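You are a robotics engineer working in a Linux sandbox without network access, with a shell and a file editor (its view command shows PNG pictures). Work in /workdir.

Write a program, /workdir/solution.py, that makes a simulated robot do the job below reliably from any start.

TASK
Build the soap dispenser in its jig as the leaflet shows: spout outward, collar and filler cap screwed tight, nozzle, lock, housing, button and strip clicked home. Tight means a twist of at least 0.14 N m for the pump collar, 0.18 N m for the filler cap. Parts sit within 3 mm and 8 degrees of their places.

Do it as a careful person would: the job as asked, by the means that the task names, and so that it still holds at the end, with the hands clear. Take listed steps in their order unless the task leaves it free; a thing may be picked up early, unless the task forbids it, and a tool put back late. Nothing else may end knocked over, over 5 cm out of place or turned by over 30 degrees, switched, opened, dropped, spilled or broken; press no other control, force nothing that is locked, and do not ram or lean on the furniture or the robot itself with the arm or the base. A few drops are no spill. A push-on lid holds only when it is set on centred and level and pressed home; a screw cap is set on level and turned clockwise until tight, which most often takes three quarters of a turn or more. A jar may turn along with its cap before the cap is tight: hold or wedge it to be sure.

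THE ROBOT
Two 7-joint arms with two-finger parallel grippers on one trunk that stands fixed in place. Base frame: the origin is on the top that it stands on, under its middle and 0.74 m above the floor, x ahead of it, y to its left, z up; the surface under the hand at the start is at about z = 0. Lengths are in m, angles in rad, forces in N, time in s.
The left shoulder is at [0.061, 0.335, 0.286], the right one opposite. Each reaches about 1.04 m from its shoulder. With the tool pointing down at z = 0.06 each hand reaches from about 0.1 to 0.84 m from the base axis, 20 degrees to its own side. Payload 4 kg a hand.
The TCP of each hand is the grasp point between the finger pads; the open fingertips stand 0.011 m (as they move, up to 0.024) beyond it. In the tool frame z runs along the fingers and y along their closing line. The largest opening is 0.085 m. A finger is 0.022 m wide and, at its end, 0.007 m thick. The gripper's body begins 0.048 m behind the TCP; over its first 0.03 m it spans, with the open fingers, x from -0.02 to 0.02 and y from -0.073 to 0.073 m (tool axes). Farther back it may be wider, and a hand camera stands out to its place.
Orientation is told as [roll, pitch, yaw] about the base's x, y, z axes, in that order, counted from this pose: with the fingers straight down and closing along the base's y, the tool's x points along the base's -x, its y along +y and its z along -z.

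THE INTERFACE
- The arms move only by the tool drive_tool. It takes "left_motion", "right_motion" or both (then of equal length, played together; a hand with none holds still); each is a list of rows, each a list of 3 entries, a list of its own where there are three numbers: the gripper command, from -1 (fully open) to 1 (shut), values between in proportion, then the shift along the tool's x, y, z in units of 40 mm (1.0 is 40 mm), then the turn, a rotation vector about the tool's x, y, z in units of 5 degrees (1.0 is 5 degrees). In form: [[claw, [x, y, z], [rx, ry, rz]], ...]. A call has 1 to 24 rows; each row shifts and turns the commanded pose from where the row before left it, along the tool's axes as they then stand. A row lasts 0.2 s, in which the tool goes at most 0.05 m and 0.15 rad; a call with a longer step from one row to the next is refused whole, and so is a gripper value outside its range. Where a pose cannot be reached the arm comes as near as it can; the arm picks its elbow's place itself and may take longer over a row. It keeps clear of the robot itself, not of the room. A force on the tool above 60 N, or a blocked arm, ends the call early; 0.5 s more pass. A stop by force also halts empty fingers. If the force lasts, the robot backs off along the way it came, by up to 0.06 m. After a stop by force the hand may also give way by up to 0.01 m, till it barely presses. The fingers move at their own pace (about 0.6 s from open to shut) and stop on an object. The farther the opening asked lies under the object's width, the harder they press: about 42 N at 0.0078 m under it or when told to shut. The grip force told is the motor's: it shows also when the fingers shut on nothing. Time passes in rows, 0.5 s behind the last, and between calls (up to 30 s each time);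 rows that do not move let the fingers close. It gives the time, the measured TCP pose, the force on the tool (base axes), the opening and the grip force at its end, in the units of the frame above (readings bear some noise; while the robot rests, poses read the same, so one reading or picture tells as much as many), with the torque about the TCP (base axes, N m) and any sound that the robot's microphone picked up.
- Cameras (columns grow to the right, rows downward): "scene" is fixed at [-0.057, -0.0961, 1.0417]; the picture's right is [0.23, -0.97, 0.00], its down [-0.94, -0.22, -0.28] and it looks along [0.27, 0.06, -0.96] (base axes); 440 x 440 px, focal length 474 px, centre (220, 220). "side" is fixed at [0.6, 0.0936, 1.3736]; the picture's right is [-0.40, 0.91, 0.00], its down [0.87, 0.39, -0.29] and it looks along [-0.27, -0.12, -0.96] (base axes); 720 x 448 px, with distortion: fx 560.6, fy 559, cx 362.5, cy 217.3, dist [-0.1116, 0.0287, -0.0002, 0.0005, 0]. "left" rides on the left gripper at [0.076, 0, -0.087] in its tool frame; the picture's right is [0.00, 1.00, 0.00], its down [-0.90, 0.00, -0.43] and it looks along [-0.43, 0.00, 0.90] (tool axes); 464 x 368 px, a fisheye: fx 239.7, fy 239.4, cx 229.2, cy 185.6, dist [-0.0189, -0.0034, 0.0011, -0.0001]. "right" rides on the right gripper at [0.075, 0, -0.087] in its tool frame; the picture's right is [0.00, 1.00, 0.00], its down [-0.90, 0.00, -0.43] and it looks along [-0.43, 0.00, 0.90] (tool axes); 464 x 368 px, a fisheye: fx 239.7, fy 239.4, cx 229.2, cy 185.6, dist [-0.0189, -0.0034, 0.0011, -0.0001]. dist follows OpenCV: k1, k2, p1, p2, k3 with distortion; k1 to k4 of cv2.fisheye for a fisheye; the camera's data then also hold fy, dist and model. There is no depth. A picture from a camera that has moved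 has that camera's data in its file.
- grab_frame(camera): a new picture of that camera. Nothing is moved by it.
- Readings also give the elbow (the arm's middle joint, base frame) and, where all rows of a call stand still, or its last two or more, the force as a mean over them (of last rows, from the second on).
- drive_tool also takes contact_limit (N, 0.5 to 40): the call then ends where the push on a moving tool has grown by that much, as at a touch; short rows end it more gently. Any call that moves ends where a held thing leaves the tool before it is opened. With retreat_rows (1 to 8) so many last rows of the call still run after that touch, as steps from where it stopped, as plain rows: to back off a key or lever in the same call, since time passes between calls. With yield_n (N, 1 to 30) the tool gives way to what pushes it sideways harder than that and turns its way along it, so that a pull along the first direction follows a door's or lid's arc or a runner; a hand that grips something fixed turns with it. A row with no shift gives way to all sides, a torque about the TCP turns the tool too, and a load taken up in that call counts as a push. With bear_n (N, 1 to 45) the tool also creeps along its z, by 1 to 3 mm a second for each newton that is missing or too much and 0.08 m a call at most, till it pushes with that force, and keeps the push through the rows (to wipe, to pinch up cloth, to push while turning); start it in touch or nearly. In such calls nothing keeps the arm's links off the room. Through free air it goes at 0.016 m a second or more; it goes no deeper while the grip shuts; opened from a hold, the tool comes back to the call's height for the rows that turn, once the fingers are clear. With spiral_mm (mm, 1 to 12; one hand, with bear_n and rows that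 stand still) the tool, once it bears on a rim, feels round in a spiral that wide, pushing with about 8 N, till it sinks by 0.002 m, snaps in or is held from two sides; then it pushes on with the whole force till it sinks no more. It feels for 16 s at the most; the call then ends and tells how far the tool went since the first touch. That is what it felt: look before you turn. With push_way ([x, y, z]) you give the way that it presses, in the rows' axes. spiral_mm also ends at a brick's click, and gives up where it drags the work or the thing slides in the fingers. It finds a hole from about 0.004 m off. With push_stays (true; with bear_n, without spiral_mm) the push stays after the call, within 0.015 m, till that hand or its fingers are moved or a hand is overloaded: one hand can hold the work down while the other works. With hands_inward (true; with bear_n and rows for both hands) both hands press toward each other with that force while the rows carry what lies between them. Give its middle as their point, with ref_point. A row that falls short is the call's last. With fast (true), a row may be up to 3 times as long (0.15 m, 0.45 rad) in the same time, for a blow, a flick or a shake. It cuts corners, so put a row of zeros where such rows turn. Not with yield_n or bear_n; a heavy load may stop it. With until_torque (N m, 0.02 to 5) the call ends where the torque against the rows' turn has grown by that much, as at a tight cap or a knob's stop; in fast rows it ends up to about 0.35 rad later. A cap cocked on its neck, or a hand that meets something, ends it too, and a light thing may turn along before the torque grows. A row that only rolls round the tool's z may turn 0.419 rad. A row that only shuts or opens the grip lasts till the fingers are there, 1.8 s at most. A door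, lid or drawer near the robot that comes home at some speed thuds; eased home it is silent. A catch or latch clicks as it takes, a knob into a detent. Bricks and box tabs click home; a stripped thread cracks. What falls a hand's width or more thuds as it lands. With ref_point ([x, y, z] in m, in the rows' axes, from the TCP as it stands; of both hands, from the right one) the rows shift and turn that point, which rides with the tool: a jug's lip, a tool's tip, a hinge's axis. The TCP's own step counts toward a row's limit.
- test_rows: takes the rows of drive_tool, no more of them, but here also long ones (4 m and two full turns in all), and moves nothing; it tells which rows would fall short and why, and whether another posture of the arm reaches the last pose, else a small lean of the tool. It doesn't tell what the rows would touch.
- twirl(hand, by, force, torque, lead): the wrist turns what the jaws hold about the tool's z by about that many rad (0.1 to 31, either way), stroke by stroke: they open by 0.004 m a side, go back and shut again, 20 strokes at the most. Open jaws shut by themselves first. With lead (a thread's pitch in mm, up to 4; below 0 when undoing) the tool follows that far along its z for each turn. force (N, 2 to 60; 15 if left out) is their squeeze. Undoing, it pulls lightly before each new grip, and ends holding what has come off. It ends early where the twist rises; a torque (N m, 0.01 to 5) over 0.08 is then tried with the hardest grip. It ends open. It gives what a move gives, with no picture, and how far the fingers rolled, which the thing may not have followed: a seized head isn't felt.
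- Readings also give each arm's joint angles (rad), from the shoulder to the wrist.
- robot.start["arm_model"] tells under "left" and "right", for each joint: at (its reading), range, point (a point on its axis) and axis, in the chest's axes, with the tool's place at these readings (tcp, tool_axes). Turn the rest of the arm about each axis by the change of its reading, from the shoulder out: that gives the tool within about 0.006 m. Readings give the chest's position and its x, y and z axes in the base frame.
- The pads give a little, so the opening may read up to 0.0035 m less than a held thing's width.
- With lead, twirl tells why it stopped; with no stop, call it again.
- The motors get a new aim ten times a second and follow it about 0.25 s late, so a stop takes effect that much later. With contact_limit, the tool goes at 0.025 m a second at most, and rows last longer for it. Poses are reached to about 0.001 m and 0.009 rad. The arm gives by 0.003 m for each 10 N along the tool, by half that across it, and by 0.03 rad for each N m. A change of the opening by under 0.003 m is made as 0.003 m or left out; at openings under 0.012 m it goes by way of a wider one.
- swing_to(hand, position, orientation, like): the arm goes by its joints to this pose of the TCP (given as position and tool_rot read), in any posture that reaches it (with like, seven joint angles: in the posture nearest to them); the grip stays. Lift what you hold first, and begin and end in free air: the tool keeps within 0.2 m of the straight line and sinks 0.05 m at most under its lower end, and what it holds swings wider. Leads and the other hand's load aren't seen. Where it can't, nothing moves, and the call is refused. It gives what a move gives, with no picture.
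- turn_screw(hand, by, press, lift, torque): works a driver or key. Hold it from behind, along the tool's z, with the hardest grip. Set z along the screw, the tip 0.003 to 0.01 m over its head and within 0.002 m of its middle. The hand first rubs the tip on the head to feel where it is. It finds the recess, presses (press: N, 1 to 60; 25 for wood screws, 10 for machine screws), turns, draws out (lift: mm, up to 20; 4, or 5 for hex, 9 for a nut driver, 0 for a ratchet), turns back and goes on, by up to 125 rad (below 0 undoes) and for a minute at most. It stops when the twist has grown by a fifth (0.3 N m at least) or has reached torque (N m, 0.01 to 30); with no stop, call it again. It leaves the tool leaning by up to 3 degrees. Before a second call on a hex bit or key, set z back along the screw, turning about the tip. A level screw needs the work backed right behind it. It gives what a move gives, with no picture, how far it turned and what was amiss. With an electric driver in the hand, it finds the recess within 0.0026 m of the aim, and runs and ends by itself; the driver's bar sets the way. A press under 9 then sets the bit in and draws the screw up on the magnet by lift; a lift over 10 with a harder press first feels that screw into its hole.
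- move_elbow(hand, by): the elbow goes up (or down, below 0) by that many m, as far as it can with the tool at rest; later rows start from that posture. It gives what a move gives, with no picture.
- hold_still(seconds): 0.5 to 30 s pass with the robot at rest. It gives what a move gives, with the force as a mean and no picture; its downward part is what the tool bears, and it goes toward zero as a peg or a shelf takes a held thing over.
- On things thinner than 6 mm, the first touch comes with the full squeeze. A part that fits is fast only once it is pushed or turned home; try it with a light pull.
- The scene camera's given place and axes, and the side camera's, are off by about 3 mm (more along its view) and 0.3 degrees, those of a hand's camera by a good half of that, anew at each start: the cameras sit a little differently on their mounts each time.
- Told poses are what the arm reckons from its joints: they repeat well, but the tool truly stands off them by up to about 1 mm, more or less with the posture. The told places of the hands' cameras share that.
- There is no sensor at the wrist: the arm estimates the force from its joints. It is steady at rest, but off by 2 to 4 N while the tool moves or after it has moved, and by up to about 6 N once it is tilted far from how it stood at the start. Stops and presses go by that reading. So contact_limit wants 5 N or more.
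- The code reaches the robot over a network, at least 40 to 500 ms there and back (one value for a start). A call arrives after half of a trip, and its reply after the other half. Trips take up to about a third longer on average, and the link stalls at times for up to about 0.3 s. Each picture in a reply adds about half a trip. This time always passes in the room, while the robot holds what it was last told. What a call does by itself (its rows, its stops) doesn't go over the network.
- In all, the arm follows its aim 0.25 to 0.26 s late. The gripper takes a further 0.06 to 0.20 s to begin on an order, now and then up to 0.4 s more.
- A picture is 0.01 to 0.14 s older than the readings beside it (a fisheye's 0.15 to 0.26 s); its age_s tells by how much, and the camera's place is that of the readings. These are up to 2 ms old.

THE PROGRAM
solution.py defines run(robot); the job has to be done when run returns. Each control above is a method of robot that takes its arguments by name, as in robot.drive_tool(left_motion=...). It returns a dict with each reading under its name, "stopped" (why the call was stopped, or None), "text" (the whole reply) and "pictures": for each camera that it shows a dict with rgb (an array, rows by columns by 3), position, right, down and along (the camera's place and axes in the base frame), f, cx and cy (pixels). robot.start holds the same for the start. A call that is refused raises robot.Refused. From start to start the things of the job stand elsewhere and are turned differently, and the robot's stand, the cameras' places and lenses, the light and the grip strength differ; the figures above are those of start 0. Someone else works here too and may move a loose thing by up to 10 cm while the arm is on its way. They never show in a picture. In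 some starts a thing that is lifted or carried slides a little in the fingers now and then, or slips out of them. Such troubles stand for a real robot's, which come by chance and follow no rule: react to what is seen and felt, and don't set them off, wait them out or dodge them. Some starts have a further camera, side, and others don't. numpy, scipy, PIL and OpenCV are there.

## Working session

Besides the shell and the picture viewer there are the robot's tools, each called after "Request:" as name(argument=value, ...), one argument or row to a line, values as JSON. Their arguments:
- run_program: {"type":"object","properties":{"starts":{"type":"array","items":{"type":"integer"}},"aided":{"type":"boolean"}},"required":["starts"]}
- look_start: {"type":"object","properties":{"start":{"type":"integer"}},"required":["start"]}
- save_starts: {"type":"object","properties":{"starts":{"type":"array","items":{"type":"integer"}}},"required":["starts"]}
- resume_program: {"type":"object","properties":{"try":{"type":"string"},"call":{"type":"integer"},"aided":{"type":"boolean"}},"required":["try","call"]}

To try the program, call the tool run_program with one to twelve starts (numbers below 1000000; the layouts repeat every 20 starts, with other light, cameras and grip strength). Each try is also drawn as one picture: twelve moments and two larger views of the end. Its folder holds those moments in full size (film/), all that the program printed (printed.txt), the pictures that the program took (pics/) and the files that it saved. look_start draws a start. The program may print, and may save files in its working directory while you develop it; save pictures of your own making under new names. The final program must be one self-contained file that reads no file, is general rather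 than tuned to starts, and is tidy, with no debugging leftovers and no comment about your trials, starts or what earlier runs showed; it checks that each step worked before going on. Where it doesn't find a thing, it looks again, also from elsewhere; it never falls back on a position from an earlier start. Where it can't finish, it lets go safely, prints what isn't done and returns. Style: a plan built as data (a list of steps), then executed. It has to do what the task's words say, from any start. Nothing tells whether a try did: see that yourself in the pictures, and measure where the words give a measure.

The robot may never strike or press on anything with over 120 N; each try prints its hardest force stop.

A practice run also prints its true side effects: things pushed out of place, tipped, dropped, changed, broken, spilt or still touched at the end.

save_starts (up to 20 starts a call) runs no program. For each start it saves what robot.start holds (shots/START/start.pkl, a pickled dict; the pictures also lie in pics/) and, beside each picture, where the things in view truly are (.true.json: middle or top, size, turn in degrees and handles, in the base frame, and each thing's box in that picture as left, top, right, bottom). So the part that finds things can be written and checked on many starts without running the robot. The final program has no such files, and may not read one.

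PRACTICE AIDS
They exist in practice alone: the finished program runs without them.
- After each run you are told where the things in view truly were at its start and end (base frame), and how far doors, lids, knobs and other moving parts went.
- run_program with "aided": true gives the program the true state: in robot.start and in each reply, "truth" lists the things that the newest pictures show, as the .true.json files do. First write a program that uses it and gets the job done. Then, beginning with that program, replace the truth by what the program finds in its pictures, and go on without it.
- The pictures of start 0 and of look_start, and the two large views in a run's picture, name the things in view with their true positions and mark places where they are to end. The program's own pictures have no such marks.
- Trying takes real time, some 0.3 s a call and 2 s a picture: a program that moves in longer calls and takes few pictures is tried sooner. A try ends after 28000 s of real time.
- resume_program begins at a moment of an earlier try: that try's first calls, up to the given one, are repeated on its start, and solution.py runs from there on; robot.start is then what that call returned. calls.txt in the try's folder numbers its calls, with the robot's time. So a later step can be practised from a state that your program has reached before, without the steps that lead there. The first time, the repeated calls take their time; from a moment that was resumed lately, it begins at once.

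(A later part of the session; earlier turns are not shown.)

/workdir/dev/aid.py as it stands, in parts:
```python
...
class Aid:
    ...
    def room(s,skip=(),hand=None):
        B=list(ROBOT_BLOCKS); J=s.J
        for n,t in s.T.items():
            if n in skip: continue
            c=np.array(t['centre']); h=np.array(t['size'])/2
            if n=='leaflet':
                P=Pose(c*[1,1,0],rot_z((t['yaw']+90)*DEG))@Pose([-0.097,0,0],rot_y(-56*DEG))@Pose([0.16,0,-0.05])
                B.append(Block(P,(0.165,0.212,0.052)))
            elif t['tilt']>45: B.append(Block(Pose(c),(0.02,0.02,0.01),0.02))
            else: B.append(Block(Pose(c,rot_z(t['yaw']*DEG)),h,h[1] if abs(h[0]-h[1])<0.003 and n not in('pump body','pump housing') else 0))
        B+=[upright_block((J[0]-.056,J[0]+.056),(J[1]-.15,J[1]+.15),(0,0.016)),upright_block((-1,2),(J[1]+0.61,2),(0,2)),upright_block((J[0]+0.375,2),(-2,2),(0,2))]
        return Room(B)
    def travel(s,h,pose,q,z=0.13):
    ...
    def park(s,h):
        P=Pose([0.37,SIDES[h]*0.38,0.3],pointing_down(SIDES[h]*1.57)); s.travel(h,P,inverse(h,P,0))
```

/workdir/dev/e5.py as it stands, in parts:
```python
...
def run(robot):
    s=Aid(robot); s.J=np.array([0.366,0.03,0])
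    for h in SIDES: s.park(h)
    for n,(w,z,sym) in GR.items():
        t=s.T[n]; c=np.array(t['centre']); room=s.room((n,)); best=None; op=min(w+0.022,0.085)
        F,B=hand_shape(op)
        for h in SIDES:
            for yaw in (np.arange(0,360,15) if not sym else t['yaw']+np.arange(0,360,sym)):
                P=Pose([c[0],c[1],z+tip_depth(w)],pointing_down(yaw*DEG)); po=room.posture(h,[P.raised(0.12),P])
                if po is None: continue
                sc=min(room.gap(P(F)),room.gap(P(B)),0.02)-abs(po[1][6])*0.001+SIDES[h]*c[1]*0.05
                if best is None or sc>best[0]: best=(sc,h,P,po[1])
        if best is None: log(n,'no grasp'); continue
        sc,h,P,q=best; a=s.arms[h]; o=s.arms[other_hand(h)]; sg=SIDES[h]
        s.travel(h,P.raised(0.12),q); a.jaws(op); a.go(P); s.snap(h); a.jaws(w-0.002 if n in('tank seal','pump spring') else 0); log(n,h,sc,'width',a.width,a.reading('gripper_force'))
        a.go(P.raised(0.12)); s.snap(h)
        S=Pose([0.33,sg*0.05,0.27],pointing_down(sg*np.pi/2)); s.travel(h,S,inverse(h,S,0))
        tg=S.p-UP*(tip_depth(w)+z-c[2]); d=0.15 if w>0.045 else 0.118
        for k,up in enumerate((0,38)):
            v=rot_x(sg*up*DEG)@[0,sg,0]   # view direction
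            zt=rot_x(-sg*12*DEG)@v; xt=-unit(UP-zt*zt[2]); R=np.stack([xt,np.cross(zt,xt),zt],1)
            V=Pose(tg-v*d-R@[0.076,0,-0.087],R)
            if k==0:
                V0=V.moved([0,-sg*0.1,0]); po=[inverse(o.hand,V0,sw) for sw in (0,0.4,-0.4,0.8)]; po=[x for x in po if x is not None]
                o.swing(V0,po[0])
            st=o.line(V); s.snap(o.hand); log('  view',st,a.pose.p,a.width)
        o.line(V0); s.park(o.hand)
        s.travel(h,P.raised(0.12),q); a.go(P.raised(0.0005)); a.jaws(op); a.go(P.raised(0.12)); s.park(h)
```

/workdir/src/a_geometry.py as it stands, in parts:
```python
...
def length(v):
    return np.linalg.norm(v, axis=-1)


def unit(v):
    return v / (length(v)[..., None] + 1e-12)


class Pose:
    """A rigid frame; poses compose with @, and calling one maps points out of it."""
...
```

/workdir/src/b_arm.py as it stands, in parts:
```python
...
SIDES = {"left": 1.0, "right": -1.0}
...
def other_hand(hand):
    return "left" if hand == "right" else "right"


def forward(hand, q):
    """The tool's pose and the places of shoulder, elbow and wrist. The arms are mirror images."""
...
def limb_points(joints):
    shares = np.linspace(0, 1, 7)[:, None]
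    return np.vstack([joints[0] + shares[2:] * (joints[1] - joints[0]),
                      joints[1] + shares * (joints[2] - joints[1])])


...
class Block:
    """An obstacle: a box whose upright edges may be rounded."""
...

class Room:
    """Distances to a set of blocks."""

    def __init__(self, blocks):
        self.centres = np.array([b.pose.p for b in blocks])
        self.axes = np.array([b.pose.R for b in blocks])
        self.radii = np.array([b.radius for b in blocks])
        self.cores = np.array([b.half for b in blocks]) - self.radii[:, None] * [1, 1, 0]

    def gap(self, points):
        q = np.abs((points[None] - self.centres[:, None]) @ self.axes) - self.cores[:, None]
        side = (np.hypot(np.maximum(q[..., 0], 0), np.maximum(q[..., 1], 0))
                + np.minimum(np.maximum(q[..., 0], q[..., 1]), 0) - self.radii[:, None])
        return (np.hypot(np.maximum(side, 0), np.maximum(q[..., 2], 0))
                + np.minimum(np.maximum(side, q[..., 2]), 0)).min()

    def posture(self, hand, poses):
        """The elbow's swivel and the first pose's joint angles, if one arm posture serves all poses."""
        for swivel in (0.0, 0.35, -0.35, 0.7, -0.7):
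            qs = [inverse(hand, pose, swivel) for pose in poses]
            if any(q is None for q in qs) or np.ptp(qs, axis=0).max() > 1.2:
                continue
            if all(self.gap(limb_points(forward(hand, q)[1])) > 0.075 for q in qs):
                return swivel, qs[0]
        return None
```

Request:
run_program(
  starts=[18],
  aided=true,
)

```text
start 18: the program crashed; ended at 6 s after 3 calls; force stops 0; side effects: none; picture: runs/007_start18/film.png
truly, at the start (base frame, m): pump body middle [0.306, 0.286, 0.02], turned -110.0 degrees; check valve middle [0.481, -0.001, 0.011], turned 130.0 degrees; pump spring middle [0.354, 0.336, 0.011], turned -2.0 degrees; blue piston middle [0.462, 0.203, 0.02], turned 175.0 degrees; tank seal middle [0.153, -0.068, 0.005], turned -175.0 degrees; soap tank middle [0.487, -0.277, 0.028], turned -101.0 degrees; filler sieve middle [0.483, 0.098, 0.011], turned -90.0 degrees; pump collar middle [0.253, 0.215, 0.007], turned 91.0 degrees; soap nozzle middle [0.395, 0.231, 0.006], turned -176.0 degrees; lock barrel middle [0.258, -0.067, 0.009], turned -112.0 degrees; pump housing middle [0.494, 0.34, 0.024], turned -171.0 degrees; push button middle [0.19, -0.009, 0.008], turned 147.0 degrees; filler cap middle [0.174, -0.221, 0.009], turned -47.0 degrees; front strip middle [0.484, -0.133, 0.006], turned -34.0 degrees; back plate middle [0.366, 0.03, 0.024], turned -90.0 degrees; leaflet middle [0.642, 0.058, 0.133], turned -89.0 degrees
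truly, at the end (base frame, m): pump body middle [0.306, 0.286, 0.02], turned -110.0 degrees; check valve middle [0.481, -0.001, 0.011], turned 130.0 degrees; pump spring middle [0.354, 0.336, 0.011], turned -2.0 degrees; blue piston middle [0.462, 0.203, 0.02], turned 175.0 degrees; tank seal middle [0.153, -0.068, 0.005], turned -175.0 degrees; soap tank middle [0.487, -0.277, 0.028], turned -101.0 degrees; filler sieve middle [0.483, 0.098, 0.011], turned -90.0 degrees; pump collar middle [0.253, 0.215, 0.007], turned 91.0 degrees; soap nozzle middle [0.395, 0.231, 0.006], turned -176.0 degrees; lock barrel middle [0.258, -0.067, 0.009], turned -112.0 degrees; pump housing middle [0.494, 0.34, 0.024], turned -171.0 degrees; push button middle [0.19, -0.009, 0.008], turned 147.0 degrees; filler cap middle [0.174, -0.221, 0.009], turned -47.0 degrees; front strip middle [0.484, -0.133, 0.006], turned -34.0 degrees; pressure gauge middle [0.396, -0.41, 0.026], turned -90.0 degrees; hose tail middle [0.296, -0.385, 0.02], turned -90.0 degrees
Traceback (most recent call last):
  File "solution.py", line 374, in run
    s.travel(h,P.raised(0.12),q); a.jaws(op); a.go(P); s.snap(h); a.jaws(w-0.002 if n in('tank seal','pump spring') else 0); log(n,h,sc,'width',a.width,a.reading('gripper_force'))
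    ~~~~~~~~^^^^^^^^^^^^^^^^^^^^
  File "solution.py", line 356, in travel
    a.swing(pose,q)
    ~~~~~~~^^^^^^^^
  File "solution.py", line 294, in swing
    reply = self.rig.call("swing_to", hand=self.hand, position=goal.p.tolist(),
  File "solution.py", line 333, in call
    r=orig(control,**k); s.see(r); e=extra(r)
  File "solution.py", line 317, in call
    raise Trouble(f"{control} was refused: {refusal}") from None
<run_path>.Trouble: swing_to was refused: it found no way there; nothing moved
```

```bash
cd /workdir; cat runs/007*/log.txt | cut -c1-250
```

```text
(no output)
```

```bash
cd /workdir; python3 - <<'E'
import re
s=open('src/b_arm.py').read()
s=s.replace("shares[2:] *","shares[3:] *")
s=s.replace('''class Room:
''','''def arm_blocks(hand, q):
    tool, joints = forward(hand, q)
    blocks = [Block(tool @ Pose((0.02, 0, -0.16)), (0.082, 0.075, 0.185))]
    for a, b in zip(joints, joints[1:]):
        z = unit(b - a)
        x = unit(np.cross(z, [0.1, 1, 0]))
        blocks.append(Block(Pose((a + b) / 2, np.stack([x, np.cross(z, x), z], 1)),
                            (0.06, 0.06, length(b - a) / 2 + 0.05), 0.06))
    return blocks


class Room:
''')
open('src/b_arm.py','w').write(s)
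s=open('dev/aid.py').read()
s=s.replace("        return Room(B)","        if hand: B+=arm_blocks(other_hand(hand),s.arms[other_hand(hand)].joints)\n        return Room(B)").replace("[0.37,SIDES[h]*0.38,0.3]","[0.36,SIDES[h]*0.36,0.45]")
open('dev/aid.py','w').write(s)
s=open('dev/e5.py').read()
s=s.replace("        for h in SIDES:\n            for yaw","        for h in SIDES:\n            room=s.room((n,),h)\n            for yaw")
open('dev/e5.py','w').write(s)
E
cat src/a_geometry.py src/b_arm.py src/c_drive.py dev/aid.py dev/e5.py > solution.py
```

```text
(no output)
```

Request:
run_program(
  starts=[18],
  aided=true,
)

```text
start 18: the program ran to its end; ended at 492 s after 222 calls; force stops 0; side effects: none; picture: runs/008_start18/film.png
truly, at the start (base frame, m): pump body middle [0.306, 0.286, 0.02], turned -110.0 degrees; check valve middle [0.481, -0.001, 0.011], turned 130.0 degrees; pump spring middle [0.354, 0.336, 0.011], turned -2.0 degrees; blue piston middle [0.462, 0.203, 0.02], turned 175.0 degrees; tank seal middle [0.153, -0.068, 0.005], turned -175.0 degrees; soap tank middle [0.487, -0.277, 0.028], turned -101.0 degrees; filler sieve middle [0.483, 0.098, 0.011], turned -90.0 degrees; pump collar middle [0.253, 0.215, 0.007], turned 91.0 degrees; soap nozzle middle [0.395, 0.231, 0.006], turned -176.0 degrees; lock barrel middle [0.258, -0.067, 0.009], turned -112.0 degrees; pump housing middle [0.494, 0.34, 0.024], turned -171.0 degrees; push button middle [0.19, -0.009, 0.008], turned 147.0 degrees; filler cap middle [0.174, -0.221, 0.009], turned -47.0 degrees; front strip middle [0.484, -0.133, 0.006], turned -34.0 degrees; back plate middle [0.366, 0.03, 0.024], turned -90.0 degrees; leaflet middle [0.642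, 0.058, 0.133], turned -89.0 degrees
truly, at the end (base frame, m): pump body middle [0.306, 0.287, 0.02], turned -110.0 degrees; check valve middle [0.481, -0.001, 0.011], turned 128.0 degrees; pump spring middle [0.354, 0.337, 0.011], turned 0.0 degrees; blue piston middle [0.463, 0.204, 0.02], turned 175.0 degrees; tank seal middle [0.152, -0.068, 0.005], turned -177.0 degrees; soap tank middle [0.486, -0.278, 0.028], turned -101.0 degrees; filler sieve middle [0.483, 0.099, 0.011], turned -90.0 degrees; pump collar middle [0.253, 0.215, 0.007], turned 91.0 degrees; soap nozzle middle [0.395, 0.231, 0.006], turned -176.0 degrees; lock barrel middle [0.258, -0.067, 0.009], turned -112.0 degrees; pump housing middle [0.495, 0.341, 0.024], turned -171.0 degrees; push button middle [0.19, -0.009, 0.008], turned 148.0 degrees; filler cap middle [0.175, -0.221, 0.009], turned -41.0 degrees; front strip middle [0.484, -0.133, 0.006], turned -34.0 degrees; pressure gauge middle [0.396, -0.41, 0.026], turned -90.0 degrees; hose tail middle [0.296, -0.385, 0.02], turned -90.0 degrees
```

```bash
cd /workdir; cat runs/008*/log.txt | cut -c1-250
```

```text
pump body left 0.0341 width 0.0339 32.7
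  view None [0.3305 0.0539 0.2689] 0.0339
  view None [0.3299 0.0499 0.2699] 0.0339
check valve right 0.0199 width 0.0081 33.1
  view fell short [ 0.3319 -0.0579  0.2692] 0.0081
  view fell short [ 0.3302 -0.0497  0.27  ] 0.0081
pump spring left 0.0366 width 0.0159 16.7
  view fell short [0.3321 0.0609 0.2686] 0.0159
  view fell short [0.3297 0.0496 0.2697] 0.0159
blue piston left 0.0301 width 0.0081 33.4
  view fell short [0.3321 0.061  0.2687] 0.0081
  view fell short [0.3302 0.0501 0.2698] 0.0081
tank seal right 0.0228 width 0.0223 1.7
  view fell short [ 0.3323 -0.0609  0.2697] 0.0223
  view fell short [ 0.3296 -0.0499  0.2699] 0.0223
soap tank right 0.0326 width 0.0499 32.4
  view None [ 0.3298 -0.0495  0.2697] 0.0499
  view None [ 0.3299 -0.05    0.2682] 0.0499
filler sieve left 0.0249 width 0.0249 33.2
  view None [0.3311 0.0562 0.2689] 0.0249
  view None [0.3298 0.0498 0.2698] 0.0249
pump collar no grasp
pump housing left 0.0369 width 0.058 32.9
  view None [0.3302 0.05   0.27  ] 0.058
  view None [0.3302 0.0499 0.2701] 0.058
push button right 0.0203 width 0.0435 32.7
  view None [ 0.3305 -0.0542  0.2696] 0.0435
  view None [ 0.3299 -0.0501  0.2702] 0.0435
filler cap left 0.0089 width 0.0357 32.7
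  view None [0.3309 0.0556 0.2689] 0.0351
  view None [0.3299 0.0499 0.27  ] 0.0351
front strip right 0.0256 width 0.0281 32.6
  view None [ 0.3313 -0.0562  0.2692] 0.0281
  view None [ 0.3302 -0.0499  0.2704] 0.0281
```

```bash
cd /workdir && ls . src dev runs runs/008_start18 && cat src/a_geometry.py src/b_arm.py src/c_drive.py
```

```text
.:
dev
pics
runs
shots
solution.py
src
start0

dev:
aid.py
avg.py
base.py
cam.py
e1.py
e2.py
e3.py
e4.py
e5.py
fitdev.py
fitjig.py
fitjig2.py
kin.py
solids.py
truth.py

runs:
002_start0
003_start0
004_start0
005_start1
006_start18
007_start18
008_start18

runs/008_start18:
calls.txt
film
film.png
log.txt
pics
printed.txt
solution.py

src:
a_geometry.py
b_arm.py
c_drive.py
"""Builds the soap dispenser in its jig, in the order of the leaflet."""
from dataclasses import dataclass, field
from itertools import product

import cv2
import numpy as np
from scipy.spatial.transform import Rotation

MM = 0.001
DEG = np.pi / 180
UP = np.array([0.0, 0.0, 1.0])
DOWN_FRAME = np.diag([-1.0, 1.0, -1.0])


class Trouble(Exception):
    """A step did not work out."""


# ---------------------------------------------------------------- geometry

def rot_x(a):
    c, s = np.cos(a), np.sin(a)
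    return np.array([[1.0, 0, 0], [0, c, -s], [0, s, c]])


def rot_y(a):
    c, s = np.cos(a), np.sin(a)
    return np.array([[c, 0, s], [0, 1.0, 0], [-s, 0, c]])


def rot_z(a):
    c, s = np.cos(a), np.sin(a)
    return np.array([[c, -s, 0], [s, c, 0], [0, 0, 1.0]])


def rot_about(vector):
    return cv2.Rodrigues(np.asarray(vector, float))[0]


def turn_vector(matrix):
    return Rotation.from_matrix(matrix).as_rotvec()


def wrap(angle, period=2 * np.pi):
    return (angle + period / 2) % period - period / 2


def length(v):
    return np.linalg.norm(v, axis=-1)


def unit(v):
    return v / (length(v)[..., None] + 1e-12)


class Pose:
    """A rigid frame; poses compose with @, and calling one maps points out of it."""

    def __init__(self, p=(0, 0, 0), R=None):
        self.p = np.array(p, float)
        self.R = np.eye(3) if R is None else np.array(R, float)

    def __matmul__(self, other):
        return Pose(self(other.p), self.R @ other.R)

    def __call__(self, points):
        return np.asarray(points, float) @ self.R.T + self.p

    def inv(self):
        return Pose(-self.p @ self.R, self.R.T)

    def moved(self, shift):
        return Pose(self.p + shift, self.R)

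    def raised(self, height):
        return self.moved(UP * height)

    def towards(self, other, share):
        turn = rot_about(turn_vector(self.R.T @ other.R) * share)
        return Pose(self.p + (other.p - self.p) * share, self.R @ turn)

    @property
    def yaw(self):
        return np.arctan2(-self.R[0, 1], self.R[1, 1])


def pointing_down(yaw, lean=0.0):
    """Tool axes for fingers that point down, leant about their closing line."""
    return rot_z(yaw) @ rot_y(lean) @ DOWN_FRAME


# ---------------------------------------------------------------- the arms and the room

SIDES = {"left": 1.0, "right": -1.0}
SHOULDER = np.array([0.06, 0.33, 0.2857])
UPPER_ARM, FOREARM, HAND = 0.4209, 0.3145, 0.3095
JOINT_LOW = np.array([-3.05, -2.19, -3.05, 0.25, -3.05, -2.04, -3.05])
JOINT_HIGH = np.array([3.05, 2.19, 3.05, 2.53, 3.05, 2.04, 3.05])
JOINT_MARGIN = np.array([0.2, 0.2, 0.2, 0.04, 0.2, 0.1, 0.2])
FULL_OPENING = 0.085


def other_hand(hand):
    return "left" if hand == "right" else "right"


def forward(hand, q):
    """The tool's pose and the places of shoulder, elbow and wrist. The arms are mirror images."""
    mirror = np.diag([1, SIDES[hand], 1])
    upper = rot_z(-q[0]) @ rot_y(q[1])
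    fore = upper @ rot_z(q[2]) @ rot_y(q[3])
    elbow = SHOULDER + upper[:, 2] * UPPER_ARM + upper[:, 1] * 0.0118 - fore[:, 1] * 0.0128
    wrist = elbow + fore[:, 2] * FOREARM
    tool = fore @ rot_z(q[4]) @ rot_y(q[5]) @ rot_z(q[6] + np.pi)
    return (Pose(mirror @ (wrist + tool[:, 2] * HAND), mirror @ tool @ mirror),
            np.array([SHOULDER, elbow, wrist]) @ mirror)


def inverse(hand, pose, swivel):
    """Joint angles for a pose, with the elbow swung outward by swivel; None if out of range."""
    mirror = np.diag([1, SIDES[hand], 1])
    tool = mirror @ pose.R @ mirror
    reach = mirror @ pose.p - tool[:, 2] * HAND - SHOULDER
    span = length(reach)
    bend = (span ** 2 - UPPER_ARM ** 2 - FOREARM ** 2) / (2 * UPPER_ARM * FOREARM)
    if abs(bend) > 1:
        return None
    way = reach / span
    out = unit(np.array([-way[1], way[0], 0]))
    over = unit(UP - way * way[2])
    along = (UPPER_ARM ** 2 - FOREARM ** 2 + span ** 2) / (2 * span)
    elbow = way * along + np.sqrt(UPPER_ARM ** 2 - along ** 2) * (over * np.cos(swivel) + out * np.sin(swivel))
    sign = 1.0 if elbow[:2] @ way[:2] >= 0 else -1.0
    q1, q2 = -np.arctan2(sign * elbow[1], sign * elbow[0]), sign * np.arccos(elbow[2] / UPPER_ARM)
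    upper = rot_z(-q1) @ rot_y(q2)
    fore = upper.T @ (reach - elbow)
    q3, q4 = np.arctan2(fore[1], fore[0]), np.arccos(bend)
    wrist = (upper @ rot_z(q3) @ rot_y(q4)).T @ tool
    sign = 1.0 if wrist[0, 2] > -abs(wrist[1, 2]) else -1.0
    q5, q6 = np.arctan2(sign * wrist[1, 2], sign * wrist[0, 2]), sign * np.arccos(np.clip(wrist[2, 2], -1, 1))
    roll = (rot_z(q5) @ rot_y(q6)).T @ wrist
    q = np.array([q1, q2, q3, q4, q5, q6, wrap(np.arctan2(roll[1, 0], roll[0, 0]) - np.pi)])
    return q if np.all((q > JOINT_LOW + JOINT_MARGIN) & (q < JOINT_HIGH - JOINT_MARGIN)) else None


def tip_depth(opening):
    """How far the fingertips stand beyond the TCP."""
    return 0.011 + 0.05715 * (np.sqrt(1 - (opening / 0.1143 - 0.103) ** 2) - 0.767)


def lattice(x, y, z, gap):
    axes = [np.linspace(a, b, max(2, int(np.ceil((b - a) / gap)) + 1)) for a, b in (x, y, z)]
    return np.stack(np.meshgrid(*axes), -1).reshape(-1, 3)


def hand_shape(opening):
    """Points on the fingers, and on the rest of the hand, in the tool frame."""
    y, tip = opening / 2, tip_depth(opening)
    finger = np.vstack([lattice((-0.011, 0.011), (y, y + 0.007), (tip - 0.038, tip), 0.008),
                        lattice((-0.007, 0.007), (y + 0.012, y + 0.013), (tip - 0.038, tip - 0.007), 0.008)])
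    link = np.vstack([lattice((-0.018, 0.018), (y, y + 0.031), (tip - 0.056, tip - 0.044), 0.016),
                      lattice((-0.02, 0.02), (0.0, 0.072), (-0.095, -0.062), 0.02)])
    body = np.vstack([link, link * [1, -1, 1],
                      lattice((-0.056, 0.04), (-0.036, 0.036), (-0.16, -0.085), 0.026),
                      lattice((0.06, 0.09), (-0.02, 0.02), (-0.115, -0.086), 0.02),
                      lattice((0.09, 0.1), (-0.02, 0.02), (-0.115, -0.1), 0.02),
                      lattice((0.04, 0.088), (-0.046, 0.046), (-0.2, -0.157), 0.031),
                      lattice((-0.04, 0.04), (-0.04, 0.04), (-0.34, -0.19), 0.04)])
    return np.vstack([finger, finger * [1, -1, 1]]), body


def limb_points(joints):
    shares = np.linspace(0, 1, 7)[:, None]
    return np.vstack([joints[0] + shares[3:] * (joints[1] - joints[0]),
                      joints[1] + shares * (joints[2] - joints[1])])


@dataclass
class Block:
    """An obstacle: a box whose upright edges may be rounded."""
    pose: Pose
    half: tuple
    radius: float = 0.0


def upright_block(x, y, z, radius=0.0):
    low, high = np.array([x, y, z], float).T
    return Block(Pose((low + high) / 2), (high - low) / 2, radius)


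ROBOT_BLOCKS = [upright_block((-0.053, 0.053), (-0.053, 0.053), (0, 0.085), 0.053),
                upright_block((-0.12, 0.072), (-0.032, 0.032), (0.075, 0.13)),
                upright_block((-0.2, 0.022), (-0.03, 0.03), (0.1, 1.2)),
                upright_block((0.01, 0.11), (0.28, 0.38), (0, 0.34), 0.05),
                upright_block((0.01, 0.11), (-0.38, -0.28), (0, 0.34), 0.05)]


def arm_blocks(hand, q):
    tool, joints = forward(hand, q)
    blocks = [Block(tool @ Pose((0.02, 0, -0.16)), (0.082, 0.075, 0.185))]
    for a, b in zip(joints, joints[1:]):
        z = unit(b - a)
        x = unit(np.cross(z, [0.1, 1, 0]))
        blocks.append(Block(Pose((a + b) / 2, np.stack([x, np.cross(z, x), z], 1)),
                            (0.06, 0.06, length(b - a) / 2 + 0.05), 0.06))
    return blocks


class Room:
    """Distances to a set of blocks."""

    def __init__(self, blocks):
        self.centres = np.array([b.pose.p for b in blocks])
        self.axes = np.array([b.pose.R for b in blocks])
        self.radii = np.array([b.radius for b in blocks])
        self.cores = np.array([b.half for b in blocks]) - self.radii[:, None] * [1, 1, 0]

    def gap(self, points):
        q = np.abs((points[None] - self.centres[:, None]) @ self.axes) - self.cores[:, None]
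        side = (np.hypot(np.maximum(q[..., 0], 0), np.maximum(q[..., 1], 0))
                + np.minimum(np.maximum(q[..., 0], q[..., 1]), 0) - self.radii[:, None])
        return (np.hypot(np.maximum(side, 0), np.maximum(q[..., 2], 0))
                + np.minimum(np.maximum(side, q[..., 2]), 0)).min()

    def posture(self, hand, poses):
        """The elbow's swivel and the first pose's joint angles, if one arm posture serves all poses."""
        for swivel in (0.0, 0.35, -0.35, 0.7, -0.7):
            qs = [inverse(hand, pose, swivel) for pose in poses]
            if any(q is None for q in qs) or np.ptp(qs, axis=0).max() > 1.2:
                continue
            if all(self.gap(limb_points(forward(hand, q)[1])) > 0.075 for q in qs):
                return swivel, qs[0]
        return None


# ---------------------------------------------------------------- driving

STILL = [0.0, 0.0, 0.0]


class Arm:
    """One arm: keeps its commanded pose and turns poses into rows."""

    def __init__(self, rig, hand):
        self.rig, self.hand = rig, hand
        self.claw = -1.0
        self.aim = self.pose

    def reading(self, name):
        return self.rig.readings[f"{self.hand}_{name}"]

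    @property
    def pose(self):
        turn = Rotation.from_euler("xyz", self.reading("tool_rot")).as_matrix()
        return Pose(self.reading("position"), turn @ DOWN_FRAME)

    @property
    def joints(self):
        return np.array(self.reading("joint angles"))

    @property
    def width(self):
        return self.reading("width")

    @property
    def force(self):
        return np.array(self.reading("wrist_force"))

    def rows(self, start, goal, step, turn_step=0.12):
        turn = turn_vector(start.R.T @ goal.R)
        n = max(1, int(np.ceil(max(length(goal.p - start.p) / step, length(turn) / turn_step))))
        shift = (goal.p - start.p) / n
        return [[self.claw, ((start.R @ rot_about(turn * i / n)).T @ shift / 0.04).tolist(),
                 (turn / n / (5 * DEG)).tolist()] for i in range(n)]

    def idle_rows(self, count):
        return [[self.claw, STILL, STILL] for _ in range(count)]

    def drive(self, rows, **options):
        for first in range(0, len(rows), 24):
            reply = self.rig.call("drive_tool", **{f"{self.hand}_motion": rows[first:first + 24]}, **options)
            if reply["stopped"]:
                break
        return reply

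    def line(self, goal, step=0.03, **options):
        """Goes straight to a pose; returns why it stopped early, if it did."""
        reply = self.drive(self.rows(self.aim, goal, step), **options)
        strayed = length(self.pose.p - goal.p) > 0.006 or length(turn_vector(self.pose.R.T @ goal.R)) > 0.04
        self.aim = self.pose if reply["stopped"] or strayed else goal
        return reply["stopped"] or ("fell short" if strayed else None)

    def go(self, goal, step=0.03):
        """Goes straight to a pose through free air."""
        stop = self.line(goal, step)
        if stop:
            raise Trouble(f"the {self.hand} hand did not get through: {stop}")

    def in_reach(self, goal):
        rows = self.rows(self.aim, goal, 0.05, 0.15)
        return "every row is in reach" in self.rig.robot.test_rows(**{f"{self.hand}_motion": rows})["text"]

    def swing(self, goal, joints):
        angles = Rotation.from_matrix(goal.R @ DOWN_FRAME).as_euler("xyz")
        reply = self.rig.call("swing_to", hand=self.hand, position=goal.p.tolist(),
                              orientation=angles.tolist(), like=joints.tolist())
        self.aim = self.pose if reply["stopped"] else goal
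        if reply["stopped"]:
            raise Trouble(f"the {self.hand} arm was stopped on its way: {reply['stopped']}")

    def jaws(self, opening):
        self.claw = float(np.clip(1 - 2 * opening / FULL_OPENING, -1, 1))
        self.drive(self.idle_rows(1))


class Rig:
    """The robot with its newest readings."""

    def __init__(self, robot):
        self.robot = robot
        self.readings = dict(robot.start)
        self.arms = {hand: Arm(self, hand) for hand in SIDES}

    def call(self, control, **arguments):
        try:
            reply = getattr(self.robot, control)(**arguments)
        except self.robot.Refused as refusal:
            raise Trouble(f"{control} was refused: {refusal}") from None
        self.readings.update(reply)
        return reply
```

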